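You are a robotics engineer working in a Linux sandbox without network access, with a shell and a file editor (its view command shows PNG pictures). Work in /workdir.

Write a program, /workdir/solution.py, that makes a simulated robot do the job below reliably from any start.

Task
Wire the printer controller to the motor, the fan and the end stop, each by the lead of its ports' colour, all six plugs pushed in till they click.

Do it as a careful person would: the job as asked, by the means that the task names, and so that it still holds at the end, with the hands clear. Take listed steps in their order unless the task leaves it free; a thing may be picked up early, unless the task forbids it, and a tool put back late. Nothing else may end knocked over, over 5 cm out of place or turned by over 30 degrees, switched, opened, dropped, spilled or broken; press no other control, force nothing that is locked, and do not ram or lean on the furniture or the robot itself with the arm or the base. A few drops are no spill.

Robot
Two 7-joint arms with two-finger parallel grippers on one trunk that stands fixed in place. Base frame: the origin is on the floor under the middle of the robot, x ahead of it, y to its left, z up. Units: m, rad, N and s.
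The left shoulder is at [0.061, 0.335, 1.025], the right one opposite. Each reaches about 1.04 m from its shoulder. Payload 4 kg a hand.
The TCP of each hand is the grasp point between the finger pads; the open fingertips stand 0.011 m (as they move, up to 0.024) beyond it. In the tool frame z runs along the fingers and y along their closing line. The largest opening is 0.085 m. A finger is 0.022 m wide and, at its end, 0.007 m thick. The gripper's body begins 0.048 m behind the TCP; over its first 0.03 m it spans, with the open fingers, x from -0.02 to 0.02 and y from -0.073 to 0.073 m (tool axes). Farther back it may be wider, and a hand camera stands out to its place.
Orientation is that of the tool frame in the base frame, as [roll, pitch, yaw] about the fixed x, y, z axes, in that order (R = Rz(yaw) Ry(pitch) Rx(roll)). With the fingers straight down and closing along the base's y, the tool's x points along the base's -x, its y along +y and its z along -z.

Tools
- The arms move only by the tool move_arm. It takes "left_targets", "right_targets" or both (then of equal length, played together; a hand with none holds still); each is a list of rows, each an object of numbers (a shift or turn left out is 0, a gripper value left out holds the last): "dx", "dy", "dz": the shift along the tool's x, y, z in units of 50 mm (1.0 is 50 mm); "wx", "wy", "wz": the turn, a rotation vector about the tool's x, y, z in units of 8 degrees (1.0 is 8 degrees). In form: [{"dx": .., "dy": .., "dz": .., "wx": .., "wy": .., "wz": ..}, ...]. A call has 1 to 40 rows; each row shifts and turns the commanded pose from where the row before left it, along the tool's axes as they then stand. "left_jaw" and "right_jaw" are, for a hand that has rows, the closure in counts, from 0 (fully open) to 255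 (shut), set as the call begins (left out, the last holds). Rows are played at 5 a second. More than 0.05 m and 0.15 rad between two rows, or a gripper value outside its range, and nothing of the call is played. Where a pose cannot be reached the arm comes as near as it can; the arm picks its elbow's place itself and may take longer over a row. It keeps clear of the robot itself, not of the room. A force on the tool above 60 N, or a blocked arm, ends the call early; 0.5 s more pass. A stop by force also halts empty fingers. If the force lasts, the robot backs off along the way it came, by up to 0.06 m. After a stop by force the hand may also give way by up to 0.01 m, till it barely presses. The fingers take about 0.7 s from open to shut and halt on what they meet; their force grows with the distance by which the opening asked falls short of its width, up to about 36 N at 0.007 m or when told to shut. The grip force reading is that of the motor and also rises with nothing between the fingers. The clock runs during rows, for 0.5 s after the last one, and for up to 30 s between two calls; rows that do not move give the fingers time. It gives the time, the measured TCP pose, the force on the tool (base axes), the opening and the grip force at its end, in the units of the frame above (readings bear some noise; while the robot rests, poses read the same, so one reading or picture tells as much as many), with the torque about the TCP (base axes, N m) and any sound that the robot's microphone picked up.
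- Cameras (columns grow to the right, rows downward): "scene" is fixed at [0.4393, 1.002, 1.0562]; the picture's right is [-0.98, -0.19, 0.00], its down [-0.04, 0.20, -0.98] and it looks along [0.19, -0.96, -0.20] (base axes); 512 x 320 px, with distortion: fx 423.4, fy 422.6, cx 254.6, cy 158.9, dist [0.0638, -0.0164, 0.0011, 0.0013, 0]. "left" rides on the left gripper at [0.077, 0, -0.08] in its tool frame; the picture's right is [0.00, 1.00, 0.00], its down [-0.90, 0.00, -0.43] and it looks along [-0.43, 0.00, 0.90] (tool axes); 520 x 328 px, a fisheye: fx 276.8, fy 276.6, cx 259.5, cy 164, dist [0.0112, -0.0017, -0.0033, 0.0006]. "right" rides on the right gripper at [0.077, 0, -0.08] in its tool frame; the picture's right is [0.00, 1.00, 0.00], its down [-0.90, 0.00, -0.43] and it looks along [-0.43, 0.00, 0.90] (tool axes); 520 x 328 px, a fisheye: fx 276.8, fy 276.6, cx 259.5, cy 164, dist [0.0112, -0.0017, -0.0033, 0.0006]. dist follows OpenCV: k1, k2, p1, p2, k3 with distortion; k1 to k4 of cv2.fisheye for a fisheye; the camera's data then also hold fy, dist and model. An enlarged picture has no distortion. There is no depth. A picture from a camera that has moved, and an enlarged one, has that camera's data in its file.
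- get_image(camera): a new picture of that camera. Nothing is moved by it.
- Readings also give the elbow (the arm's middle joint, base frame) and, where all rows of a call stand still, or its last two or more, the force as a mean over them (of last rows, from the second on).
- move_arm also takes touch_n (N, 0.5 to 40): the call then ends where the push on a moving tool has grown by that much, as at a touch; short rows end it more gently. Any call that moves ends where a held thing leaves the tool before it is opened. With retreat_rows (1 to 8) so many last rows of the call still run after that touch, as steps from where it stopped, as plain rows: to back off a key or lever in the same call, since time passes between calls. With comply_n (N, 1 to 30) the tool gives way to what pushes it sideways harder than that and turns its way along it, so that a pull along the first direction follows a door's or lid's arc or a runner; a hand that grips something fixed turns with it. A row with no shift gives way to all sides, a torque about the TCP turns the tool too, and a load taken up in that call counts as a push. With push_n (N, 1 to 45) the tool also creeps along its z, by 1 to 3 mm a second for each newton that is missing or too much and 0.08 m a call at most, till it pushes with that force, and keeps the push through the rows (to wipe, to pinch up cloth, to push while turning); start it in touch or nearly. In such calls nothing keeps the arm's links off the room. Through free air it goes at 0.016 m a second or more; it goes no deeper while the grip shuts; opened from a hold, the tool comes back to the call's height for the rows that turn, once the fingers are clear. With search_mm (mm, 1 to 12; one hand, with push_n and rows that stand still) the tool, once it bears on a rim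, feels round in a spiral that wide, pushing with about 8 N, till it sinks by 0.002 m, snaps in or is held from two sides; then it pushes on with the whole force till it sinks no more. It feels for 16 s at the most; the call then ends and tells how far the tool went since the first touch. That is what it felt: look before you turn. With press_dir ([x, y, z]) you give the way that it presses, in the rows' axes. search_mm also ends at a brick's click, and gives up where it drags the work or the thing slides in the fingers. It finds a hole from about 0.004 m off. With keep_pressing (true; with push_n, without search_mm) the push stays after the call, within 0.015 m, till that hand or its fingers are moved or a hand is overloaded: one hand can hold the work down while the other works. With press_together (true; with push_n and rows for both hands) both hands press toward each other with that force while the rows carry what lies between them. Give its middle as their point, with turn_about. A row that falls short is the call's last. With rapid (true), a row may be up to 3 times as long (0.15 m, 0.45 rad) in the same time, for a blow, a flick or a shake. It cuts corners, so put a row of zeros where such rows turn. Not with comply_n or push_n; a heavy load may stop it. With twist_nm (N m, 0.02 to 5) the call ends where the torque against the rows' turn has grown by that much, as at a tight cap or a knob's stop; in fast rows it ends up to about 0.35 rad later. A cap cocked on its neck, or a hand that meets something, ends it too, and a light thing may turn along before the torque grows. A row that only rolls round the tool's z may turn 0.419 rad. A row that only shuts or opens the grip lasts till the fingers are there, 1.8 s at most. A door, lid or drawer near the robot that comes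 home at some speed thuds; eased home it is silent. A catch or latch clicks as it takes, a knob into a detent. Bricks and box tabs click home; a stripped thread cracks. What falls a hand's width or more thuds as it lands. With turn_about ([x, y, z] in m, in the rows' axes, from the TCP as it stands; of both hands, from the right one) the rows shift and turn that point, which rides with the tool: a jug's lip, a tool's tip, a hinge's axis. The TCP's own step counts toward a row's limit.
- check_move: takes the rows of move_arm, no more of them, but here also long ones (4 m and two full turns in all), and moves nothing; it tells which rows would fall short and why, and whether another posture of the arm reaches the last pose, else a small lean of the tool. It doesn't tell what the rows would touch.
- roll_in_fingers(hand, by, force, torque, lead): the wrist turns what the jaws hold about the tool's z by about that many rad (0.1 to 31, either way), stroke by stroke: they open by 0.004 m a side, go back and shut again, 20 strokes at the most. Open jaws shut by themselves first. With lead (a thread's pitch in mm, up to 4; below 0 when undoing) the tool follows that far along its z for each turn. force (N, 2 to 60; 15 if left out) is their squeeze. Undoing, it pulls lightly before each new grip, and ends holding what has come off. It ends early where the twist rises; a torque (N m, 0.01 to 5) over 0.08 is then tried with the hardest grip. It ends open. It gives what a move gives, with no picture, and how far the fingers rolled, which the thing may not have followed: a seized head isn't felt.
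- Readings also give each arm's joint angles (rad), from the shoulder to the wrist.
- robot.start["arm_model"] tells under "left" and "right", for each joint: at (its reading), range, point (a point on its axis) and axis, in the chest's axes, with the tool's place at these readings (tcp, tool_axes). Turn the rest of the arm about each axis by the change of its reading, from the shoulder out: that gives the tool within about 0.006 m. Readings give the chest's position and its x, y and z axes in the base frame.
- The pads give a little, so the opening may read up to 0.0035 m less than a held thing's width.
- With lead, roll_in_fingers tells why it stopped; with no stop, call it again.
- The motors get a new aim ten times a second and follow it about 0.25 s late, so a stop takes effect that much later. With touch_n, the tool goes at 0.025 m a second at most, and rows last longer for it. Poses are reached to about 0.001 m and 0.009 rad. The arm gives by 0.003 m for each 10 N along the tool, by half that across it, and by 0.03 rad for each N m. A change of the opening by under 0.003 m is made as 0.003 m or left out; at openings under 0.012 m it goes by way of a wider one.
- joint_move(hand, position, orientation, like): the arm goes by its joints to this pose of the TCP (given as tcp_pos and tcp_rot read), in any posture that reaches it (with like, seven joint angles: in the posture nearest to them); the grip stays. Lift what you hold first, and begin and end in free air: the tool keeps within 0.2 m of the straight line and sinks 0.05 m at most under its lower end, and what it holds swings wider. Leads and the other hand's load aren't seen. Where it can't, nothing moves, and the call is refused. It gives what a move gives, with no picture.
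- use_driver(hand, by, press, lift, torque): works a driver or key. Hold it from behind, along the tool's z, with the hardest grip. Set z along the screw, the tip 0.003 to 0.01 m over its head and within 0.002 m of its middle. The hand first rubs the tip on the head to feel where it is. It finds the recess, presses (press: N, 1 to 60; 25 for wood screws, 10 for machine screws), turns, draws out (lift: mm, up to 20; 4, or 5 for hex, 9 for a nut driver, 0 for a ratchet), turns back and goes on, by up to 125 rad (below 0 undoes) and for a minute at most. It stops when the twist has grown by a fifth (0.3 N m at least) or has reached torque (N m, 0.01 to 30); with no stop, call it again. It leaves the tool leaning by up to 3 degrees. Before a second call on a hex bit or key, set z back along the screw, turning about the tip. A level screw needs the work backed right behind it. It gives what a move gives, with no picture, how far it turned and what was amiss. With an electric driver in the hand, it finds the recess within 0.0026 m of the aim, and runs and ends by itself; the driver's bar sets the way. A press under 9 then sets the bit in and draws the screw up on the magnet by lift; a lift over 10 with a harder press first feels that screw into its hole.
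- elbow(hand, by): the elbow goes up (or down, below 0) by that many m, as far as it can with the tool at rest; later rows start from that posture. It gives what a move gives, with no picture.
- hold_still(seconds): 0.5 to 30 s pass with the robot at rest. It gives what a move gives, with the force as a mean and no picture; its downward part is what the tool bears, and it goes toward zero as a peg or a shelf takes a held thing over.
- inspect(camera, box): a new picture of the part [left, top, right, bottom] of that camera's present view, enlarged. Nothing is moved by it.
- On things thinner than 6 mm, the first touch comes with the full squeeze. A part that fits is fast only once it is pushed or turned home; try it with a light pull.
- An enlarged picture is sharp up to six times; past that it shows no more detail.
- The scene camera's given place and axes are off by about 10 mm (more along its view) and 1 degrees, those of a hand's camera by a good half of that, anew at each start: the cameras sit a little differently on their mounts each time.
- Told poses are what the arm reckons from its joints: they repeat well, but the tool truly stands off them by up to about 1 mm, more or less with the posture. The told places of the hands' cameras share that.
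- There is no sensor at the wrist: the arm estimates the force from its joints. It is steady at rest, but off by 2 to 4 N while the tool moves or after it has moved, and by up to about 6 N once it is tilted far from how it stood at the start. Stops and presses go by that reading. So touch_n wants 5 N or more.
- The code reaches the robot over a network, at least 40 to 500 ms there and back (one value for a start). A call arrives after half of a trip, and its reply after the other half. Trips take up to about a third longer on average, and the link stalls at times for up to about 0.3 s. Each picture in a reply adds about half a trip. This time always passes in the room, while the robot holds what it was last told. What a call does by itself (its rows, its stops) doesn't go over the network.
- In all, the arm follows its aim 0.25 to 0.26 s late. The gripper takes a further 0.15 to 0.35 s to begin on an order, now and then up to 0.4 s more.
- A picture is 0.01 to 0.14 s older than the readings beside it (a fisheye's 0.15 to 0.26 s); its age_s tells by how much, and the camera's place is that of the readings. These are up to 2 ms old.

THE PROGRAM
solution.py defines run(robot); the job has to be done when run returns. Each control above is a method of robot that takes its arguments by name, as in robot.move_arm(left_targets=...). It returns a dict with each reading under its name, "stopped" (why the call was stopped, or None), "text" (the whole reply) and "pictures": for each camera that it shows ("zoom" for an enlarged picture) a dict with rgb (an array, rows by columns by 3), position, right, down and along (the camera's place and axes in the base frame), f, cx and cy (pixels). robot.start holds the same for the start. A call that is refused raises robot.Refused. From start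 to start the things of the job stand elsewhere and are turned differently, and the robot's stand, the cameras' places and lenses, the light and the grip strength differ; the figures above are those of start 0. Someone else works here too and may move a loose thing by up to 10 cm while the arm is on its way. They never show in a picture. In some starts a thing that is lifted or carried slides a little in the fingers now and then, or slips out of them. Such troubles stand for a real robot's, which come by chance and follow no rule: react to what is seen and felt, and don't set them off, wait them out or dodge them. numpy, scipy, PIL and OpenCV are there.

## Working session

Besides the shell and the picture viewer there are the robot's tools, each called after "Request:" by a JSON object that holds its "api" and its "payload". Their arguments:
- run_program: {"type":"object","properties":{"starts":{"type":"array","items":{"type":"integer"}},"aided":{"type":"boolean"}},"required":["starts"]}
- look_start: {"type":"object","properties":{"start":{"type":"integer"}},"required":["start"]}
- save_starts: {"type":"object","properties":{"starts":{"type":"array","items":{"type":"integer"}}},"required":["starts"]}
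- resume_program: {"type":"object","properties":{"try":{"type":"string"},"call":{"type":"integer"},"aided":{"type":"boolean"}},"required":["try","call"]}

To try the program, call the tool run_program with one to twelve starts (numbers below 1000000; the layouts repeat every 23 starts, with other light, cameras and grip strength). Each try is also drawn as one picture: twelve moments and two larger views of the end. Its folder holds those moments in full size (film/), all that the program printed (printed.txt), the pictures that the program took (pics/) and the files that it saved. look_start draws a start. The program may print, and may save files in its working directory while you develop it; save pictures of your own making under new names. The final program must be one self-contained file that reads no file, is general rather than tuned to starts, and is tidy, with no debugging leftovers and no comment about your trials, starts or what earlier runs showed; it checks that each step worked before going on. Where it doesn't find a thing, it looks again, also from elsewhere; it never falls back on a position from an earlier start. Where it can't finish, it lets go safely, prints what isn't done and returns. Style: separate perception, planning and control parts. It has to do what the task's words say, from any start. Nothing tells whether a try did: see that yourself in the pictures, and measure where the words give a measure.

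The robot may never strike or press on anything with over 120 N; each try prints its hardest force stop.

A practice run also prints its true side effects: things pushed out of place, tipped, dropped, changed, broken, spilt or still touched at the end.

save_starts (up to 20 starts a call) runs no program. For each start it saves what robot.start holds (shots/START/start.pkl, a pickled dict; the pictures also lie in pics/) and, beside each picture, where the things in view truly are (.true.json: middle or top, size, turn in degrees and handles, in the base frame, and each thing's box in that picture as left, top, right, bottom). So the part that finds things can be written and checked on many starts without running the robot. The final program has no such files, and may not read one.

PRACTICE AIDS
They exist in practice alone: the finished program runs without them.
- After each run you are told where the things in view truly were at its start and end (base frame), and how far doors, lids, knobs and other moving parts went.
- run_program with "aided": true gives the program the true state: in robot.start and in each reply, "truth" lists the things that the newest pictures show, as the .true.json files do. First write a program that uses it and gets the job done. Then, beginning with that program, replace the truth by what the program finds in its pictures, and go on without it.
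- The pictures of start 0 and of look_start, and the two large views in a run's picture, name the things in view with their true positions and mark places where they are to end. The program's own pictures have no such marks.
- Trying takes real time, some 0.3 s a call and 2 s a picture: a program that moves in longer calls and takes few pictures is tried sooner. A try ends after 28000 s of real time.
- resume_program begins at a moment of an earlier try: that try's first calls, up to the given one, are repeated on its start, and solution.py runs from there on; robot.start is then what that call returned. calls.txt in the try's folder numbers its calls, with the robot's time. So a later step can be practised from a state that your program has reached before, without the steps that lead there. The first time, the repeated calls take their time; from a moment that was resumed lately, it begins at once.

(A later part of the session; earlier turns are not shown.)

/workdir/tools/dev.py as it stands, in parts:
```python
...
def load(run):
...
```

```bash
cd /workdir && cat tools/kin.py; head -30 runs/022_start401/out.txt | cut -c1-260
```

```text
class Kin:
    def __init__(s, start, hand='left'):
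        m=start['arm_model'][hand]
        s.at=np.array(m['at']); s.lim=np.array(m['range']); 
        Rc=np.array(start['chest axes']).T; pc=np.array(start['chest position'])
        s.P=np.array(m['point'])@Rc.T+pc; s.A=np.array(m['axis'])@Rc.T
        s.A/=np.linalg.norm(s.A,axis=1,keepdims=True)
        s.tcp=Rc@np.array(m['tcp'])+pc
        u,_,vt=np.linalg.svd(Rc@np.array(m['tool_axes']).T); s.R=u@vt
    def fk(s,q):
        R=np.eye(3);t=np.zeros(3);P=[];A=[]
        Rs=Rot.from_rotvec(s.A*(np.asarray(q)-s.at)[:,None]).as_matrix()
        for i in range(7):
            P.append(R@s.P[i]+t);A.append(R@s.A[i])
            t=t+R@(s.P[i]-Rs[i]@s.P[i]);R=R@Rs[i]
        return R@s.tcp+t,R@s.R,np.array(P),np.array(A)
    def ik(s,p,R,q0,iters=100):
        q=np.array(q0,float)
        for _ in range(iters):
            t,Rt,P,A=s.fk(q)
            e=np.r_[p-t,0.3*Rot.from_matrix(R@Rt.T).as_rotvec()]
            if np.linalg.norm(e)<1e-5: break
            J=np.vstack([np.cross(A,t-P).T,0.3*A.T])
            dq=J.T@np.linalg.solve(J@J.T+1e-4*np.eye(6),e)
            dq*=min(1,0.2/np.abs(dq).max())
            q=np.clip(q+dq,s.lim[:,0]+0.02,s.lim[:,1]-0.02)
        return q,np.linalg.norm(e)
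 #1 t3 move 0  <[ 405.   362.6 1107.7] [-179.9    0.1  180. ]> F [0.9, 1.0, 0.3] o 85.1 q [1.9, -0.5, 1.4, 1.6, 0.5, 1.6, 2.7] e [0.13, 0.51, 1.4]
 #2 t6 move 10  <[ 420.3  149.6 1099.5] [-180.     0.1  180. ]> F [0.9, 0.3, -0.2] o 85.1 q [2.7, -0.5, 1.8, 1.5, 0.4, 1.6, 2.2] e [0.23, 0.4, 1.4]
 #3 t10 move 15  <[ 600.7  -85.  1320.8] [-110.6   35.8 -154.8]> F [-2.0, -3.8, 1.9] o 85.1 q [2.7, -0.5, 1.7, 1.5, 0.6, 0.3, 2.1] e [0.24, 0.41, 1.4]
 #4 t20 join 0 {'hand': 'left'} <[ 601.   -84.9 1320.4] [-110.5   35.9 -154.7]> F [-2.0, -3.6, 2.6] o 85.1 q [2.7, -0.5, 1.7, 1.5, -2.5, -0.3, -1.1] e [0.25, 0.41, 1.39]
 #5 t23 move 15  <[ 419.8  150.1 1100.3] [-179.9    0.1  179.9]> F [1.1, -0.2, 1.7] o 85.1 q [2.7, -0.5, 1.7, 1.5, -2.6, -1.6, -0.9] e [0.24, 0.41, 1.4]
 > find_boxes( )
   #6 t26 move 11  <[ 628.2  280.4 1091.9] [-179.9    1.7 -180. ]> F [0.0, -0.6, 1.1] o 85.1 q [2.8, -0.8, 1.9, 0.8, -2.3, -1.8, -0.5] e [0.35, 0.42, 1.31]
   #7 get_image 
   = find_controller() -> <[615.2  355.71 773.9 ] [ 0.   0.  90.2]> 0.0s
   #8 t30 move 19  <[618.5 222.3 998.6] [ 174.8   27.6 -113. ]> F [1.2, -0.6, 0.6] o 85.1 q [3.1, -1.1, 1.7, 1.1, -1.7, -2.1, -2.1] e [0.43, 0.35, 1.22] left hand out of reach, approached as far as the arm can: row 14 (row 14: joint 1, 6 at its end (1 is at th
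   #9 inspect [101, 28, 512, 200]
   = find_row() -> Row controller<[616.17 344.59 775.47] [ 0.   0.  90.2]> motor<[455.98 344.44 775.47] [ 0.   0.  90.2]> fan<[756.14 344.82 775.47] [ 0.   0.  90.2]> end stop<[831.03 344.86 775.47] [ 0.   0.  90.2]> 0.1s
   > measure_ports( )
     #10 t33 move 12 {'left_jaw': 0} <[805.8 324.5 896.8] [-166.9   19.9  -85.4]> F [0.2, -0.4, 0.5] o 85.1 q [3.1, -1.3, 1.8, 0.6, -1.5, -1.6, -2.0] e [0.46, 0.35, 1.15]
     #11 inspect [208, 70, 305, 158]
     #12 t34 elbo 0 {'hand': 'left', 'by': 0.06031417022632812} <[805.7 324.3 896.4] [-166.9   19.9  -85.4]> F [0.2, -0.4, 0.4] o 85.1 q [3.1, -1.3, 1.8, 0.6, -1.5, -1.6, -2.0] e [0.46, 0.35, 1.14] left hand out of reach, approached as far as the arm can: row 
     #13 t35 move 10 {'left_jaw': 0} <[804.8 321.  891.8] [-165.7   22.5  -84.1]> F [0.0, -1.3, 0.0] o 85.1 q [3.1, -1.4, 1.7, 0.6, -1.3, -1.7, -2.1] e [0.47, 0.35, 1.12] left hand out of reach, approached as far as the arm can: row 2 (row 2: joint 1 at its en
     #14 inspect [206, 70, 306, 158]
     #15 t36 elbo 0 {'hand': 'left', 'by': 0.08210403747881201} <[805.  320.7 892.5] [-165.6   22.5  -84.1]> F [0.0, -1.3, 0.1] o 85.1 q [3.1, -1.4, 1.7, 0.6, -1.3, -1.7, -2.1] e [0.47, 0.35, 1.12] left hand out of reach, approached as far as the arm can: row 
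     #16 t38 move 7 {'left_jaw': 0} <[751.4 323.9 898.3] [-177.6   20.1  -88.7]> F [1.1, -0.7, 0.0] o 85.1 q [3.0, -1.3, 1.6, 0.6, -1.4, -1.9, -2.0] e [0.47, 0.36, 1.13]
     #17 inspect [210, 71, 304, 159]
     #18 t40 elbo 0 {'hand': 'left', 'by': 0.08328035512653198} <[751.5 323.7 898.2] [-177.6   20.1  -88.8]> F [1.8, 0.3, 0.4] o 85.1 q [3.0, -1.3, 1.6, 0.6, -1.4, -1.9, -2.0] e [0.47, 0.36, 1.13] left hand out of reach, approached as far as the arm can: row 1
     #19 t41 move 9 {'left_jaw': 0} <[750.8 320.6 894.2] [-176.8   23.2  -88.2]> F [1.0, -0.3, 1.1] o 85.1 q [3.1, -1.3, 1.7, 0.6, -1.4, -1.9, -2.0] e [0.47, 0.35, 1.13] left hand out of reach, approached as far as the arm can: row 2 (row 2: joint 1 at its end
     #20 inspect [210, 70, 305, 158]
     #21 t42 elbo 0 {'hand': 'left', 'by': 0.08229233850769524} <[750.9 320.1 894.2] [-176.9   23.1  -88.3]> F [1.3, -0.1, 0.4] o 85.1 q [3.1, -1.3, 1.7, 0.6, -1.4, -1.8, -2.0] e [0.47, 0.35, 1.13] left hand out of reach, approached as far as the arm can: row 
     #22 t45 move 9 {'left_jaw': 0} <[616.  335.3 882.4] [179.9  20.  -90.1]> F [0.6, 0.5, 0.3] o 85.1 q [2.7, -1.2, 1.7, 1.4, -1.7, -1.8, -2.4] e [0.42, 0.48, 1.18]
     #23 inspect [133, 72, 384, 160]
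     #24 t47 elbo 0 {'hand': 'left', 'by': 0.1438780838160576} <[616.3 335.  881.9] [-180.   20.  -90.]> F [-0.3, 0.0, 0.4] o 85.1 q [3.0, -0.8, 2.6, 1.3, -2.4, -1.3, -2.1] e [0.37, 0.36, 1.31]
     #25 t49 move 9 {'left_jaw': 0} <[615.9 294.3 867.2] [-180.    43.8  -90. ]> F [1.1, 0.2, 0.8] o 85.1 q [3.1, -1.3, 1.9, 1.2, -1.5, -2.0, -2.6] e [0.46, 0.35, 1.14] left hand out of reach, approached as far as the arm can: row 6 (row 6: joint 1, 6 at its e
     #26 inspect [137, 73, 380, 161]
```

Request:
{"api": "save_starts", "payload": {"starts": [518,519,520,521,522,523,524,525,526,527,528,529,530,531,532,533,534,535,536,537]}}

```text
shots/518: start.pkl, pics/000_scene.true.json, pics/000_right.true.json, pics/000_left.true.json
shots/519: start.pkl, pics/000_scene.true.json, pics/000_right.true.json, pics/000_left.true.json
shots/520: start.pkl, pics/000_scene.true.json, pics/000_right.true.json, pics/000_left.true.json
shots/521: start.pkl, pics/000_scene.true.json, pics/000_right.true.json, pics/000_left.true.json
shots/522: start.pkl, pics/000_scene.true.json, pics/000_right.true.json, pics/000_left.true.json
shots/523: start.pkl, pics/000_scene.true.json, pics/000_right.true.json, pics/000_left.true.json
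shots/524: start.pkl, pics/000_scene.true.json, pics/000_right.true.json, pics/000_left.true.json
shots/525: start.pkl, pics/000_scene.true.json, pics/000_right.true.json, pics/000_left.true.json
shots/526: start.pkl, pics/000_scene.true.json, pics/000_right.true.json, pics/000_left.true.json
shots/527: start.pkl, pics/000_scene.true.json, pics/000_right.true.json, pics/000_left.true.json
shots/528: start.pkl, pics/000_scene.true.json, pics/000_right.true.json, pics/000_left.true.json
shots/529: start.pkl, pics/000_scene.true.json, pics/000_right.true.json, pics/000_left.true.json
shots/530: start.pkl, pics/000_scene.true.json, pics/000_right.true.json, pics/000_left.true.json
shots/531: start.pkl, pics/000_scene.true.json, pics/000_right.true.json, pics/000_left.true.json
shots/532: start.pkl, pics/000_scene.true.json, pics/000_right.true.json, pics/000_left.true.json
shots/533: start.pkl, pics/000_scene.true.json, pics/000_right.true.json, pics/000_left.true.json
shots/534: start.pkl, pics/000_scene.true.json, pics/000_right.true.json, pics/000_left.true.json
shots/535: start.pkl, pics/000_scene.true.json, pics/000_right.true.json, pics/000_left.true.json
shots/536: start.pkl, pics/000_scene.true.json, pics/000_right.true.json, pics/000_left.true.json
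shots/537: start.pkl, pics/000_scene.true.json, pics/000_right.true.json, pics/000_left.true.json
```

Request:
{"api": "save_starts", "payload": {"starts": [538,539,540,541,542,543,544,545,546,547,548,549,550,551,552,553,554,555,556,557]}}

```text
shots/538: start.pkl, pics/000_scene.true.json, pics/000_right.true.json, pics/000_left.true.json
shots/539: start.pkl, pics/000_scene.true.json, pics/000_right.true.json, pics/000_left.true.json
shots/540: start.pkl, pics/000_scene.true.json, pics/000_right.true.json, pics/000_left.true.json
shots/541: start.pkl, pics/000_scene.true.json, pics/000_right.true.json, pics/000_left.true.json
shots/542: start.pkl, pics/000_scene.true.json, pics/000_right.true.json, pics/000_left.true.json
shots/543: start.pkl, pics/000_scene.true.json, pics/000_right.true.json, pics/000_left.true.json
shots/544: start.pkl, pics/000_scene.true.json, pics/000_right.true.json, pics/000_left.true.json
shots/545: start.pkl, pics/000_scene.true.json, pics/000_right.true.json, pics/000_left.true.json
shots/546: start.pkl, pics/000_scene.true.json, pics/000_right.true.json, pics/000_left.true.json
shots/547: start.pkl, pics/000_scene.true.json, pics/000_right.true.json, pics/000_left.true.json
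shots/548: start.pkl, pics/000_scene.true.json, pics/000_right.true.json, pics/000_left.true.json
shots/549: start.pkl, pics/000_scene.true.json, pics/000_right.true.json, pics/000_left.true.json
shots/550: start.pkl, pics/000_scene.true.json, pics/000_right.true.json, pics/000_left.true.json
shots/551: start.pkl, pics/000_scene.true.json, pics/000_right.true.json, pics/000_left.true.json
shots/552: start.pkl, pics/000_scene.true.json, pics/000_right.true.json, pics/000_left.true.json
shots/553: start.pkl, pics/000_scene.true.json, pics/000_right.true.json, pics/000_left.true.json
shots/554: start.pkl, pics/000_scene.true.json, pics/000_right.true.json, pics/000_left.true.json
shots/555: start.pkl, pics/000_scene.true.json, pics/000_right.true.json, pics/000_left.true.json
shots/556: start.pkl, pics/000_scene.true.json, pics/000_right.true.json, pics/000_left.true.json
shots/557: start.pkl, pics/000_scene.true.json, pics/000_right.true.json, pics/000_left.true.json
```

Request:
{"api": "save_starts", "payload": {"starts": [558,559,560,561,562,563,564,565,566,567,568,569,570,571,572,573,574,575,576,577]}}

```text
shots/558: start.pkl, pics/000_scene.true.json, pics/000_right.true.json, pics/000_left.true.json
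shots/559: start.pkl, pics/000_scene.true.json, pics/000_right.true.json, pics/000_left.true.json
shots/560: start.pkl, pics/000_scene.true.json, pics/000_right.true.json, pics/000_left.true.json
shots/561: start.pkl, pics/000_scene.true.json, pics/000_right.true.json, pics/000_left.true.json
shots/562: start.pkl, pics/000_scene.true.json, pics/000_right.true.json, pics/000_left.true.json
shots/563: start.pkl, pics/000_scene.true.json, pics/000_right.true.json, pics/000_left.true.json
shots/564: start.pkl, pics/000_scene.true.json, pics/000_right.true.json, pics/000_left.true.json
shots/565: start.pkl, pics/000_scene.true.json, pics/000_right.true.json, pics/000_left.true.json
shots/566: start.pkl, pics/000_scene.true.json, pics/000_right.true.json, pics/000_left.true.json
shots/567: start.pkl, pics/000_scene.true.json, pics/000_right.true.json, pics/000_left.true.json
shots/568: start.pkl, pics/000_scene.true.json, pics/000_right.true.json, pics/000_left.true.json
shots/569: start.pkl, pics/000_scene.true.json, pics/000_right.true.json, pics/000_left.true.json
shots/570: start.pkl, pics/000_scene.true.json, pics/000_right.true.json, pics/000_left.true.json
shots/571: start.pkl, pics/000_scene.true.json, pics/000_right.true.json, pics/000_left.true.json
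shots/572: start.pkl, pics/000_scene.true.json, pics/000_right.true.json, pics/000_left.true.json
shots/573: start.pkl, pics/000_scene.true.json, pics/000_right.true.json, pics/000_left.true.json
shots/574: start.pkl, pics/000_scene.true.json, pics/000_right.true.json, pics/000_left.true.json
shots/575: start.pkl, pics/000_scene.true.json, pics/000_right.true.json, pics/000_left.true.json
shots/576: start.pkl, pics/000_scene.true.json, pics/000_right.true.json, pics/000_left.true.json
shots/577: start.pkl, pics/000_scene.true.json, pics/000_right.true.json, pics/000_left.true.json
```

```bash
cd /workdir && cat > tools/postures.py <<'E'
import pickle,glob,os,numpy as np
np.set_printoptions(precision=1,suppress=True,linewidth=220)
for n in sorted(map(int,os.listdir('shots'))):
    s=pickle.load(open(f'shots/{n}/start.pkl','rb'))
    f=lambda v,p=1:' '.join(f'{x:5.{p}f}' for x in v)
    print(f'{n:4d}',f'{n%23:2d}','L',f(s['left_joint angles']),'|',f(s['left_tcp_pos'],2),'| e',f(s['left_elbow'],2),'| R',f(s['right_joint angles']),'|',f(s['right_tcp_pos'],2),'| c',f(s['chest position'],2))
E
python3 tools/postures.py
```

```text
   0  0 L   0.2   0.4   0.8   1.5  -0.3   1.4  -2.5 |  0.47  0.48  1.05 | e  0.22  0.31  1.42 | R   0.8   0.4  -0.0   1.4   0.0   1.3   2.3 |  0.38  0.02  1.03 | c -0.00 -0.00  1.02
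   1  1 L   0.7   0.6   1.4   1.6  -0.6   1.4  -2.4 |  0.48  0.40  1.03 | e  0.24  0.20  1.38 | R   0.9   0.4   0.0   1.3  -0.0   1.5   2.3 |  0.38  0.02  1.08 | c  0.00 -0.00  1.02
   2  2 L   0.7   0.4   1.2   1.5  -0.4   1.5  -2.6 |  0.47  0.38  1.07 | e  0.20  0.23  1.41 | R   0.7   0.3  -0.1   1.5   0.0   1.4   2.4 |  0.37 -0.04  1.05 | c  0.00 -0.00  1.02
   3  3 L  -0.1   0.3   0.5   1.3  -0.2   1.6  -2.6 |  0.46  0.51  1.11 | e  0.19  0.34  1.42 | R   0.8   0.4   0.0   1.3  -0.0   1.4   2.3 |  0.38  0.03  1.05 | c  0.00  0.00  1.02
   4  4 L   0.2   0.1   0.6   1.5  -0.1   1.5  -2.8 |  0.41  0.43  1.11 | e  0.11  0.32  1.44 | R   0.8   0.4  -0.0   1.4   0.0   1.3   2.3 |  0.38  0.02  1.01 | c  0.00  0.00  1.02
   5  5 L  -2.2  -0.3  -1.6   1.6  -0.3   1.6  -2.6 |  0.40  0.37  1.11 | e  0.13  0.20  1.42 | R   0.3   0.4  -0.5   1.3   0.2   1.5   2.4 |  0.45 -0.09  1.08 | c  0.00  0.00  1.02
   6  6 L   0.0   0.6   0.8   1.3  -0.4   1.4  -2.4 |  0.53  0.54  1.02 | e  0.30  0.33  1.37 | R   0.6   0.3  -0.1   1.4   0.0   1.5   2.4 |  0.37 -0.04  1.08 | c -0.00 -0.00  1.02
   7  7 L   0.5   0.4   0.9   1.5  -0.3   1.4  -2.7 |  0.49  0.39  1.03 | e  0.21  0.26  1.41 | R   0.5   0.5  -0.2   1.4   0.1   1.3   2.4 |  0.46 -0.04  1.00 | c  0.00  0.00  1.02
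   8  8 L   0.5   0.4   0.9   1.5  -0.4   1.4  -2.7 |  0.51  0.37  1.03 | e  0.23  0.25  1.40 | R   0.8   0.3   0.0   1.4  -0.0   1.5   2.4 |  0.38 -0.02  1.08 | c  0.00 -0.00  1.02
   9  9 L   0.5   0.4   0.9   1.5  -0.3   1.4  -2.7 |  0.48  0.40  1.06 | e  0.20  0.27  1.42 | R   0.7   0.3  -0.1   1.5   0.0   1.3   2.4 |  0.37 -0.04  1.04 | c -0.00  0.00  1.02
  10 10 L   0.0   0.3   0.5   1.5  -0.1   1.5  -2.7 |  0.45  0.47  1.08 | e  0.17  0.33  1.43 | R   0.8   0.3   0.0   1.3  -0.0   1.5   2.4 |  0.38 -0.02  1.09 | c -0.00  0.00  1.02
  11 11 L   0.1   0.4   0.6   1.5  -0.2   1.3  -2.6 |  0.48  0.48  1.03 | e  0.22  0.32  1.41 | R   0.7   0.3  -0.1   1.4   0.0   1.4   2.4 |  0.38 -0.03  1.08 | c -0.00  0.00  1.02
  12 12 L   0.5   0.5   1.2   1.4  -0.5   1.6  -2.4 |  0.49  0.45  1.09 | e  0.25  0.25  1.39 | R   0.8   0.4  -0.0   1.4   0.0   1.3   2.3 |  0.38  0.00  1.03 | c  0.00  0.00  1.02
  13 13 L   0.1   0.1   0.2   1.6  -0.0   1.5  -3.0 |  0.40  0.37  1.11 | e  0.09  0.33  1.45 | R   0.5   0.5  -0.2   1.4   0.1   1.3   2.4 |  0.46 -0.06  1.02 | c  0.00  0.00  1.02
  14 14 L   0.4   0.3   0.8   1.5  -0.2   1.4  -2.7 |  0.46  0.42  1.07 | e  0.18  0.29  1.43 | R   0.2   0.5   1.0   1.3  -0.4   1.5  -2.4 |  0.50 -0.51  1.06 | c -0.00 -0.00  1.02
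  15 15 L   0.2   0.5   0.9   1.5  -0.4   1.4  -2.5 |  0.50  0.48  1.03 | e  0.25  0.30  1.40 | R   0.7   0.3  -0.1   1.5   0.0   1.3   2.4 |  0.38 -0.02  1.04 | c -0.00  0.00  1.02
  16 16 L  -0.2   0.2  -0.4   1.5   0.1   1.5   3.0 |  0.45  0.30  1.10 | e  0.14  0.35  1.44 | R   0.7   0.3  -0.1   1.5   0.0   1.3   2.3 |  0.38 -0.03  1.03 | c -0.00  0.00  1.02
  17 17 L   0.6   0.2   1.0   1.6  -0.1   1.5  -2.8 |  0.42  0.39  1.09 | e  0.12  0.29  1.44 | R   0.7   0.3  -0.0   1.4   0.0   1.4   2.3 |  0.38 -0.02  1.06 | c  0.00 -0.00  1.02
  18 18 L   0.4   0.5   1.0   1.3  -0.4   1.6  -2.6 |  0.52  0.40  1.09 | e  0.24  0.26  1.40 | R   0.8   0.3   0.0   1.4  -0.0   1.5   2.4 |  0.38 -0.03  1.08 | c -0.00 -0.00  1.02
  19 19 L  -0.1   0.1   0.5   1.5  -0.1   1.5  -2.6 |  0.39  0.49  1.11 | e  0.12  0.34  1.44 | R   0.7   0.3  -0.0   1.4   0.0   1.5   2.4 |  0.37 -0.03  1.09 | c  0.00  0.00  1.02
  20 20 L   0.4   0.4   1.0   1.6  -0.4   1.3  -2.5 |  0.48  0.43  1.00 | e  0.23  0.26  1.40 | R   0.8   0.3   0.0   1.4  -0.0   1.4   2.4 |  0.38 -0.03  1.07 | c -0.00 -0.00  1.02
  21 21 L   0.4   0.2   0.5   1.5  -0.1   1.5  -3.0 |  0.47  0.34  1.09 | e  0.16  0.30  1.43 | R   0.3   0.4  -0.4   1.4   0.2   1.4   2.4 |  0.45 -0.08  1.05 | c  0.00 -0.00  1.02
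  22 22 L   0.6   0.4   1.3   1.6  -0.4   1.4  -2.4 |  0.45  0.43  1.04 | e  0.21  0.24  1.41 | R   0.9   0.4   0.1   1.3  -0.0   1.5   2.3 |  0.38  0.01  1.09 | c  0.00 -0.00  1.02
 401 10 L   1.9  -0.5   1.4   1.6   0.5   1.6   2.7 |  0.41  0.36  1.11 | e  0.13  0.51  1.40 | R   0.8   0.4   0.1   1.4  -0.0   1.4   2.3 |  0.38  0.01  1.05 | c -0.00  0.00  1.02
 458 21 L  -2.2  -0.5  -1.3   1.6  -0.5   1.7  -2.3 |  0.39  0.38  1.10 | e  0.18  0.15  1.39 | R   0.4   0.4  -0.3   1.3   0.1   1.5   2.5 |  0.45 -0.07  1.07 | c  0.00 -0.00  1.02
 500 17 L  -0.0   0.1   0.5   1.5  -0.1   1.5  -2.6 |  0.39  0.49  1.11 | e  0.12  0.34  1.44 | R   0.8   0.4   0.0   1.2  -0.0   1.5   2.3 |  0.38  0.02  1.10 | c -0.00 -0.00  1.02
 501 18 L  -0.3   0.2  -0.5   1.4   0.1   1.5   2.9 |  0.46  0.29  1.10 | e  0.15  0.37  1.43 | R   0.1   0.4  -0.6   1.4   0.2   1.3   2.4 |  0.45 -0.10  1.04 | c  0.00 -0.00  1.02
 502 19 L   0.5   0.4   0.9   1.6  -0.3   1.3  -2.6 |  0.47  0.41  1.02 | e  0.21  0.27  1.41 | R   0.8   0.3  -0.0   1.3   0.0   1.5   2.4 |  0.38 -0.02  1.11 | c -0.00  0.00  1.02
 503 20 L   0.0   0.3   0.6   1.6  -0.1   1.3  -2.6 |  0.43  0.49  1.05 | e  0.17  0.34  1.43 | R   0.2   0.5   0.9   1.3  -0.4   1.6  -2.4 |  0.50 -0.51  1.08 | c -0.00  0.00  1.02
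 504 21 L  -2.3  -0.8  -1.2   1.6  -0.8   1.8  -2.1 |  0.42  0.35  1.07 | e  0.25  0.09  1.31 | R   0.3   0.4  -0.4   1.3   0.1   1.5   2.5 |  0.45 -0.10  1.08 | c  0.00 -0.00  1.02
 505 22 L   0.4   0.3   0.9   1.5  -0.2   1.5  -2.7 |  0.46  0.42  1.09 | e  0.18  0.29  1.43 | R   0.7   0.3  -0.1   1.5   0.0   1.3   2.4 |  0.37 -0.03  1.04 | c  0.00 -0.00  1.02
 506  0 L   0.6   0.5   1.2   1.7  -0.4   1.3  -2.5 |  0.47  0.42  1.01 | e  0.22  0.23  1.40 | R   0.8   0.3   0.0   1.3  -0.0   1.5   2.3 |  0.38  0.00  1.10 | c  0.00 -0.00  1.02
 507  1 L   0.1   0.6   0.7   1.3  -0.4   1.4  -2.5 |  0.56  0.50  1.00 | e  0.31  0.32  1.36 | R   0.8   0.4   0.0   1.3  -0.0   1.4   2.3 |  0.38  0.02  1.05 | c  0.00 -0.00  1.02
 508  2 L   0.4   0.4   0.9   1.5  -0.4   1.4  -2.6 |  0.50  0.42  1.03 | e  0.23  0.27  1.40 | R   0.1   0.5   0.8   1.4  -0.3   1.4  -2.5 |  0.50 -0.51  1.03 | c -0.00  0.00  1.02
 509  3 L   0.3   0.2   0.5   1.5  -0.1   1.4  -2.8 |  0.46  0.39  1.07 | e  0.16  0.31  1.43 | R   0.9   0.4   0.0   1.4   0.0   1.3   2.3 |  0.37  0.04  1.02 | c -0.00 -0.00  1.02
 510  4 L   0.4   0.2   1.0   1.5  -0.2   1.5  -2.5 |  0.41  0.47  1.11 | e  0.15  0.30  1.44 | R   0.8   0.4   0.0   1.4   0.0   1.4   2.3 |  0.38  0.01  1.06 | c -0.00  0.00  1.02
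 511  5 L   1.0   0.4   1.5   1.5  -0.4   1.6  -2.7 |  0.44  0.32  1.11 | e  0.15  0.20  1.42 | R   0.6   0.3  -0.1   1.4   0.0   1.4   2.4 |  0.37 -0.05  1.08 | c -0.00  0.00  1.02
 512  6 L   1.0   0.3   1.4   1.5  -0.3   1.5  -2.8 |  0.44  0.32  1.10 | e  0.14  0.21  1.42 | R   0.4   0.5  -0.3   1.4   0.1   1.3   2.4 |  0.46 -0.05  1.01 | c  0.00 -0.00  1.02
 513  7 L   0.5   0.4   1.0   1.6  -0.4   1.3  -2.6 |  0.47  0.41  1.02 | e  0.21  0.25  1.41 | R   0.7   0.3  -0.1   1.5   0.0   1.3   2.4 |  0.37 -0.04  1.04 | c -0.00  0.00  1.02
 514  8 L   0.3   0.3   0.6   1.7  -0.2   1.2  -2.9 |  0.47  0.37  1.02 | e  0.18  0.30  1.43 | R   0.6   0.3  -0.1   1.5   0.0   1.4   2.4 |  0.37 -0.05  1.06 | c -0.00 -0.00  1.02
 515  9 L   0.5   0.5   0.8   1.5  -0.4   1.3  -2.8 |  0.52  0.35  1.01 | e  0.23  0.24  1.40 | R   0.7   0.3  -0.1   1.5   0.0   1.3   2.4 |  0.38 -0.03  1.03 | c -0.00 -0.00  1.02
 516 10 L   0.2   0.5   0.9   1.4  -0.4   1.4  -2.4 |  0.49  0.51  1.04 | e  0.25  0.31  1.40 | R   0.8   0.3  -0.0   1.5   0.0   1.3   2.3 |  0.38 -0.01  1.04 | c  0.00 -0.00  1.02
 517 11 L   0.2   0.4   0.8   1.3  -0.3   1.5  -2.6 |  0.50  0.47  1.08 | e  0.24  0.31  1.41 | R   0.1   0.5   0.8   1.3  -0.3   1.5  -2.5 |  0.50 -0.51  1.07 | c -0.00  0.00  1.02
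 518 12 L   0.1   0.3   0.8   1.4  -0.2   1.6  -2.5 |  0.45  0.50  1.11 | e  0.19  0.32  1.43 | R   0.8   0.3   0.1   1.3  -0.0   1.5   2.4 |  0.38 -0.01  1.11 | c  0.00 -0.00  1.02
 519 13 L   0.5   0.4   1.0   1.4  -0.3   1.5  -2.6 |  0.48  0.41  1.08 | e  0.20  0.26  1.42 | R   0.4   0.4  -0.3   1.2   0.1   1.6   2.5 |  0.45 -0.08  1.11 | c -0.00  0.00  1.02
 520 14 L   0.4   0.3   1.0   1.4  -0.3   1.6  -2.6 |  0.46  0.44  1.11 | e  0.19  0.28  1.42 | R   0.7   0.3  -0.1   1.5   0.0   1.3   2.3 |  0.38 -0.02  1.04 | c  0.00  0.00  1.02
 521 15 L   0.2   0.3   0.5   1.4  -0.1   1.5  -2.8 |  0.48  0.42  1.11 | e  0.18  0.32  1.43 | R   0.7   0.3  -0.1   1.3   0.0   1.5   2.4 |  0.37 -0.04  1.11 | c  0.00 -0.00  1.02
 522 16 L  -2.2  -0.9  -1.3   1.6  -0.8   1.8  -2.3 |  0.45  0.30  1.04 | e  0.25  0.07  1.29 | R   0.3   0.4  -0.4   1.4   0.1   1.4   2.5 |  0.45 -0.10  1.06 | c -0.00 -0.00  1.02
 523 17 L   0.5   0.4   0.9   1.6  -0.3   1.3  -2.6 |  0.48  0.41  1.02 | e  0.21  0.27  1.41 | R   0.8   0.3   0.0   1.4   0.0   1.5   2.4 |  0.38 -0.03  1.08 | c -0.00  0.00  1.02
 524 18 L  -0.5   0.3  -0.8   1.5   0.2   1.5   2.9 |  0.45  0.30  1.10 | e  0.15  0.39  1.43 | R   0.7   0.3  -0.1   1.6   0.0   1.2   2.3 |  0.37 -0.03  1.00 | c  0.00 -0.00  1.02
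 525 19 L   0.6   0.4   1.1   1.5  -0.4   1.4  -2.6 |  0.47  0.42  1.06 | e  0.21  0.25  1.41 | R   0.7   0.3  -0.0   1.4   0.0   1.4   2.4 |  0.38 -0.02  1.08 | c -0.00 -0.00  1.02
 526 20 L  -0.1   0.5   0.7   1.3  -0.3   1.4  -2.3 |  0.50  0.59  1.01 | e  0.28  0.37  1.38 | R   0.8   0.3   0.0   1.4  -0.0   1.5   2.4 |  0.38 -0.02  1.08 | c  0.00  0.00  1.02
 527 21 L   0.6   0.5   1.3   1.6  -0.5   1.4  -2.5 |  0.49  0.39  1.03 | e  0.24  0.21  1.39 | R   0.1   0.6  -0.6   1.2   0.3   1.4   2.5 |  0.53 -0.11  1.01 | c -0.00  0.00  1.02
 528 22 L   0.5   0.4   1.1   1.6  -0.4   1.3  -2.5 |  0.47  0.42  1.02 | e  0.21  0.25  1.41 | R   0.8   0.3   0.0   1.3  -0.0   1.5   2.3 |  0.38  0.00  1.08 | c -0.00 -0.00  1.02
 529  0 L  -0.1   0.5   0.7   1.4  -0.3   1.4  -2.4 |  0.51  0.56  1.00 | e  0.28  0.35  1.38 | R   0.8   0.3   0.0   1.3  -0.0   1.5   2.3 |  0.38 -0.00  1.10 | c  0.00  0.00  1.02
 530  1 L   0.4   0.3   1.0   1.5  -0.3   1.4  -2.5 |  0.46  0.46  1.06 | e  0.20  0.29  1.42 | R   0.7   0.3  -0.1   1.5   0.0   1.3   2.3 |  0.38 -0.02  1.03 | c -0.00 -0.00  1.02
 531  2 L   0.6   0.5   1.3   1.6  -0.5   1.4  -2.4 |  0.48  0.41  1.03 | e  0.24  0.21  1.39 | R   0.1   0.5   0.8   1.3  -0.3   1.5  -2.5 |  0.50 -0.51  1.06 | c  0.00  0.00  1.02
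 532  3 L   0.1   0.3   0.8   1.5  -0.2   1.4  -2.5 |  0.45  0.50  1.07 | e  0.20  0.32  1.42 | R   0.9   0.4   0.0   1.2  -0.0   1.5   2.3 |  0.38  0.03  1.09 | c  0.00  0.00  1.02
 533  4 L   0.6   0.5   1.3   1.6  -0.5   1.4  -2.4 |  0.47  0.41  1.01 | e  0.24  0.21  1.39 | R   0.8   0.4  -0.0   1.4   0.0   1.3   2.3 |  0.38  0.02  1.02 | c -0.00 -0.00  1.02
 534  5 L   1.0   0.4   1.4   1.6  -0.4   1.5  -2.8 |  0.44  0.31  1.09 | e  0.15  0.20  1.42 | R   0.7   0.3  -0.1   1.6   0.0   1.2   2.4 |  0.38 -0.03  1.00 | c -0.00  0.00  1.02
 535  6 L   0.1   0.6   0.8   1.3  -0.4   1.4  -2.4 |  0.54  0.52  1.01 | e  0.30  0.32  1.37 | R   0.8   0.3  -0.0   1.4   0.0   1.4   2.3 |  0.38 -0.01  1.05 | c -0.00 -0.00  1.02
 536  7 L  -1.0   0.6  -1.6   1.6   0.6   1.6   2.5 |  0.42  0.34  1.07 | e  0.17  0.53  1.38 | R   0.4   0.5  -0.3   1.4   0.1   1.3   2.4 |  0.46 -0.05  1.00 | c  0.00  0.00  1.02
 537  8 L   0.1   0.2   0.5   1.6  -0.1   1.4  -2.8 |  0.44  0.42  1.07 | e  0.14  0.32  1.44 | R   0.6   0.3  -0.2   1.6   0.0   1.3   2.4 |  0.37 -0.05  1.03 | c -0.00 -0.00  1.02
 538  9 L   0.4   0.3   0.6   1.6  -0.2   1.3  -2.9 |  0.48  0.34  1.03 | e  0.18  0.28  1.43 | R   0.6   0.3  -0.2   1.5   0.0   1.4   2.4 |  0.37 -0.05  1.07 | c -0.00  0.00  1.02
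 539 10 L   0.3   0.4   0.9   1.6  -0.3   1.3  -2.5 |  0.47  0.46  1.02 | e  0.22  0.28  1.41 | R   0.7   0.3  -0.1   1.6   0.0   1.3   2.4 |  0.37 -0.04  1.03 | c -0.00  0.00  1.02
 540 11 L   0.3   0.5   0.8   1.4  -0.4   1.4  -2.6 |  0.53  0.44  1.01 | e  0.26  0.28  1.39 | R   0.1   0.5   0.9   1.3  -0.4   1.6  -2.4 |  0.50 -0.51  1.08 | c -0.00  0.00  1.02
 541 12 L   0.0   0.4   0.7   1.5  -0.2   1.3  -2.5 |  0.46  0.51  1.02 | e  0.22  0.33  1.42 | R   0.2   0.5   0.9   1.3  -0.4   1.6  -2.4 |  0.50 -0.51  1.08 | c -0.00  0.00  1.02
 542 13 L   0.6   0.2   1.0   1.6  -0.2   1.4  -2.8 |  0.43  0.39  1.09 | e  0.14  0.28  1.44 | R   0.6   0.3  -0.1   1.6   0.0   1.3   2.4 |  0.37 -0.05  1.03 | c -0.00  0.00  1.02
 543 14 L   0.4   0.6   1.1   1.5  -0.5   1.4  -2.4 |  0.51  0.44  1.00 | e  0.28  0.24  1.37 | R   0.1   0.5   0.9   1.3  -0.4   1.6  -2.5 |  0.50 -0.51  1.08 | c -0.00 -0.00  1.02
 544 15 L   0.3   0.3   0.7   1.6  -0.2   1.3  -2.7 |  0.47  0.41  1.04 | e  0.19  0.29  1.42 | R   0.7   0.3  -0.1   1.4   0.0   1.4   2.4 |  0.37 -0.03  1.06 | c  0.00  0.00  1.02
 545 16 L  -0.3   0.3  -0.5   1.5   0.1   1.4   2.9 |  0.46  0.29  1.07 | e  0.16  0.37  1.43 | R   0.2   0.4  -0.5   1.4   0.2   1.3   2.4 |  0.45 -0.09  1.03 | c -0.00 -0.00  1.02
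 546 17 L   0.1   0.2   0.6   1.5  -0.1   1.5  -2.6 |  0.40  0.48  1.11 | e  0.13  0.33  1.44 | R   0.8   0.4  -0.0   1.4   0.0   1.4   2.3 |  0.38  0.00  1.05 | c  0.00 -0.00  1.02
 547 18 L   0.4   0.3   0.9   1.4  -0.2   1.5  -2.7 |  0.47  0.41  1.10 | e  0.18  0.28  1.42 | R   0.4   0.4  -0.3   1.4   0.1   1.4   2.5 |  0.45 -0.08  1.04 | c  0.00 -0.00  1.02
 548 19 L   0.1   0.2   0.8   1.5  -0.1   1.5  -2.5 |  0.41  0.51  1.11 | e  0.15  0.33  1.44 | R   0.8   0.4   0.0   1.2  -0.0   1.5   2.3 |  0.38  0.01  1.10 | c -0.00  0.00  1.02
 549 20 L   0.0   0.2   0.4   1.5  -0.1   1.4  -2.8 |  0.45  0.43  1.08 | e  0.16  0.33  1.43 | R   0.8   0.3  -0.0   1.3   0.0   1.6   2.4 |  0.38 -0.02  1.11 | c -0.00 -0.00  1.02
 550 21 L   0.7   0.6   1.3   1.6  -0.6   1.4  -2.5 |  0.50  0.38  1.00 | e  0.25  0.20  1.37 | R   0.1   0.6  -0.7   1.2   0.4   1.4   2.5 |  0.53 -0.12  1.03 | c -0.00  0.00  1.02
 551 22 L   0.2   0.1   0.5   1.5  -0.1   1.5  -2.8 |  0.41  0.43  1.11 | e  0.11  0.33  1.44 | R   0.7   0.3  -0.1   1.5   0.0   1.3   2.3 |  0.38 -0.02  1.04 | c -0.00 -0.00  1.02
 552  0 L   0.3   0.3   0.6   1.6  -0.2   1.2  -2.7 |  0.47  0.41  1.01 | e  0.20  0.30  1.42 | R   0.4   0.5  -0.4   1.4   0.2   1.3   2.4 |  0.46 -0.05  1.00 | c -0.00 -0.00  1.02
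 553  1 L   0.4   0.4   1.1   1.4  -0.4   1.5  -2.4 |  0.48  0.47  1.08 | e  0.24  0.27  1.40 | R   0.8   0.4  -0.0   1.3   0.0   1.4   2.3 |  0.38  0.02  1.05 | c  0.00 -0.00  1.02
 554  2 L   0.6   0.4   1.2   1.5  -0.4   1.5  -2.5 |  0.47  0.41  1.07 | e  0.21  0.23  1.40 | R   0.9   0.4   0.0   1.2  -0.0   1.5   2.3 |  0.38  0.01  1.10 | c -0.00 -0.00  1.02
 555  3 L   0.4   0.2   1.1   1.6  -0.2   1.4  -2.5 |  0.41  0.48  1.08 | e  0.15  0.29  1.43 | R   0.8   0.4  -0.0   1.4   0.0   1.4   2.3 |  0.38 -0.00  1.05 | c  0.00 -0.00  1.02
 556  4 L   0.3   0.3   0.8   1.5  -0.2   1.4  -2.7 |  0.45  0.43  1.08 | e  0.17  0.30  1.43 | R   0.9   0.4   0.0   1.3  -0.0   1.4   2.3 |  0.37  0.04  1.04 | c  0.00 -0.00  1.02
 557  5 L   0.3   0.3   0.6   1.4  -0.2   1.4  -2.8 |  0.49  0.39  1.07 | e  0.19  0.30  1.42 | R   0.7   0.3  -0.1   1.5   0.0   1.3   2.4 |  0.38 -0.02  1.01 | c -0.00  0.00  1.02
 558  6 L   0.2   0.3   0.8   1.6  -0.2   1.3  -2.5 |  0.45  0.49  1.03 | e  0.20  0.31  1.42 | R   0.8   0.3   0.0   1.4  -0.0   1.4   2.4 |  0.38 -0.03  1.08 | c  0.00  0.00  1.02
 559  7 L   0.5   0.4   1.1   1.4  -0.3   1.6  -2.6 |  0.47  0.42  1.10 | e  0.20  0.26  1.42 | R   0.8   0.4   0.0   1.2  -0.0   1.6   2.3 |  0.38  0.01  1.10 | c -0.00  0.00  1.02
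 560  8 L   0.4   0.4   1.1   1.6  -0.4   1.4  -2.5 |  0.47  0.45  1.03 | e  0.23  0.26  1.40 | R   0.4   0.4  -0.3   1.2   0.1   1.6   2.5 |  0.45 -0.07  1.10 | c -0.00  0.00  1.02
 561  9 L   0.2   0.3   0.5   1.5  -0.2   1.4  -2.9 |  0.50  0.38  1.05 | e  0.20  0.30  1.42 | R   0.5   0.5  -0.2   1.4   0.1   1.3   2.5 |  0.46 -0.05  1.01 | c -0.00 -0.00  1.02
 562 10 L   0.5   0.3   1.1   1.5  -0.3   1.4  -2.6 |  0.45  0.43  1.06 | e  0.19  0.27  1.42 | R   0.8   0.3   0.0   1.2  -0.0   1.6   2.3 |  0.38  0.00  1.11 | c  0.00 -0.00  1.02
 563 11 L   0.4   0.4   0.9   1.6  -0.3   1.3  -2.6 |  0.47  0.42  1.02 | e  0.20  0.28  1.42 | R   0.1   0.5   0.9   1.3  -0.4   1.5  -2.4 |  0.50 -0.51  1.06 | c  0.00  0.00  1.02
 564 12 L  -0.0   0.3   0.6   1.4  -0.2   1.5  -2.5 |  0.45  0.51  1.08 | e  0.19  0.34  1.42 | R   0.1   0.5   0.8   1.2  -0.3   1.6  -2.5 |  0.50 -0.51  1.10 | c -0.00 -0.00  1.02
 565 13 L  -2.2  -0.6  -1.3   1.7  -0.6   1.6  -2.2 |  0.39  0.38  1.07 | e  0.19  0.14  1.38 | R   0.4   0.4  -0.2   1.4   0.1   1.3   2.5 |  0.45 -0.07  1.03 | c  0.00 -0.00  1.02
 566 14 L   0.3   0.2   0.8   1.5  -0.2   1.4  -2.7 |  0.44  0.44  1.08 | e  0.16  0.30  1.43 | R   0.1   0.5   0.9   1.2  -0.4   1.6  -2.5 |  0.50 -0.51  1.10 | c  0.00 -0.00  1.02
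 567 15 L  -0.1   0.4   0.6   1.4  -0.3   1.4  -2.4 |  0.48  0.54  1.03 | e  0.24  0.35  1.40 | R   0.7   0.3  -0.1   1.5   0.0   1.3   2.4 |  0.38 -0.02  1.04 | c -0.00  0.00  1.02
 568 16 L   1.1   0.4   1.5   1.6  -0.4   1.5  -2.7 |  0.44  0.32  1.08 | e  0.16  0.18  1.41 | R   0.2   0.5  -0.7   1.3   0.3   1.5   2.3 |  0.46 -0.07  1.07 | c -0.00  0.00  1.02
 569 17 L  -0.1   0.2   0.5   1.4  -0.1   1.5  -2.5 |  0.41  0.52  1.11 | e  0.15  0.34  1.44 | R   0.8   0.3  -0.0   1.4   0.0   1.5   2.4 |  0.38 -0.01  1.08 | c  0.00 -0.00  1.02
 570 18 L  -0.3   0.2  -0.5   1.5   0.1   1.5   3.0 |  0.45  0.30  1.10 | e  0.15  0.36  1.44 | R   0.6   0.3  -0.1   1.6   0.0   1.3   2.4 |  0.37 -0.05  1.03 | c  0.00  0.00  1.02
 571 19 L   0.3   0.2   0.8   1.4  -0.2   1.5  -2.7 |  0.44  0.44  1.11 | e  0.16  0.31  1.43 | R   0.8   0.4  -0.0   1.4   0.0   1.3   2.3 |  0.38  0.03  1.01 | c  0.00  0.00  1.02
 572 20 L   0.6   0.3   1.1   1.6  -0.3   1.4  -2.6 |  0.44  0.42  1.06 | e  0.17  0.27  1.43 | R   0.7   0.3  -0.1   1.5   0.0   1.4   2.4 |  0.37 -0.03  1.05 | c  0.00  0.00  1.02
 573 21 L   0.6   0.4   1.1   1.5  -0.4   1.5  -2.6 |  0.49  0.40  1.07 | e  0.21  0.24  1.41 | R   0.5   0.5  -0.2   1.4   0.1   1.3   2.4 |  0.46 -0.04  1.01 | c -0.00  0.00  1.02
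 574 22 L   0.3   0.2   0.8   1.5  -0.2   1.5  -2.6 |  0.43  0.45  1.11 | e  0.15  0.31  1.43 | R   0.8   0.4   0.0   1.5  -0.0   1.2   2.3 |  0.38  0.00  1.00 | c  0.00 -0.00  1.02
 575  0 L   0.1   0.4   0.8   1.4  -0.2   1.4  -2.5 |  0.46  0.50  1.07 | e  0.21  0.32  1.42 | R   0.7   0.3  -0.1   1.5   0.0   1.3   2.4 |  0.37 -0.04  1.04 | c -0.00  0.00  1.02
 576  1 L   0.3   0.3   0.6   1.6  -0.1   1.4  -2.8 |  0.46  0.39  1.06 | e  0.17  0.30  1.43 | R   0.9   0.4   0.0   1.3  -0.0   1.5   2.3 |  0.38  0.02  1.07 | c -0.00 -0.00  1.02
 577  2 L  -0.0   0.3   0.5   1.3  -0.1   1.6  -2.6 |  0.46  0.50  1.11 | e  0.19  0.34  1.43 | R   0.7   0.3  -0.1   1.5   0.0   1.3   2.3 |  0.38 -0.01  1.04 | c  0.00 -0.00  1.02
```

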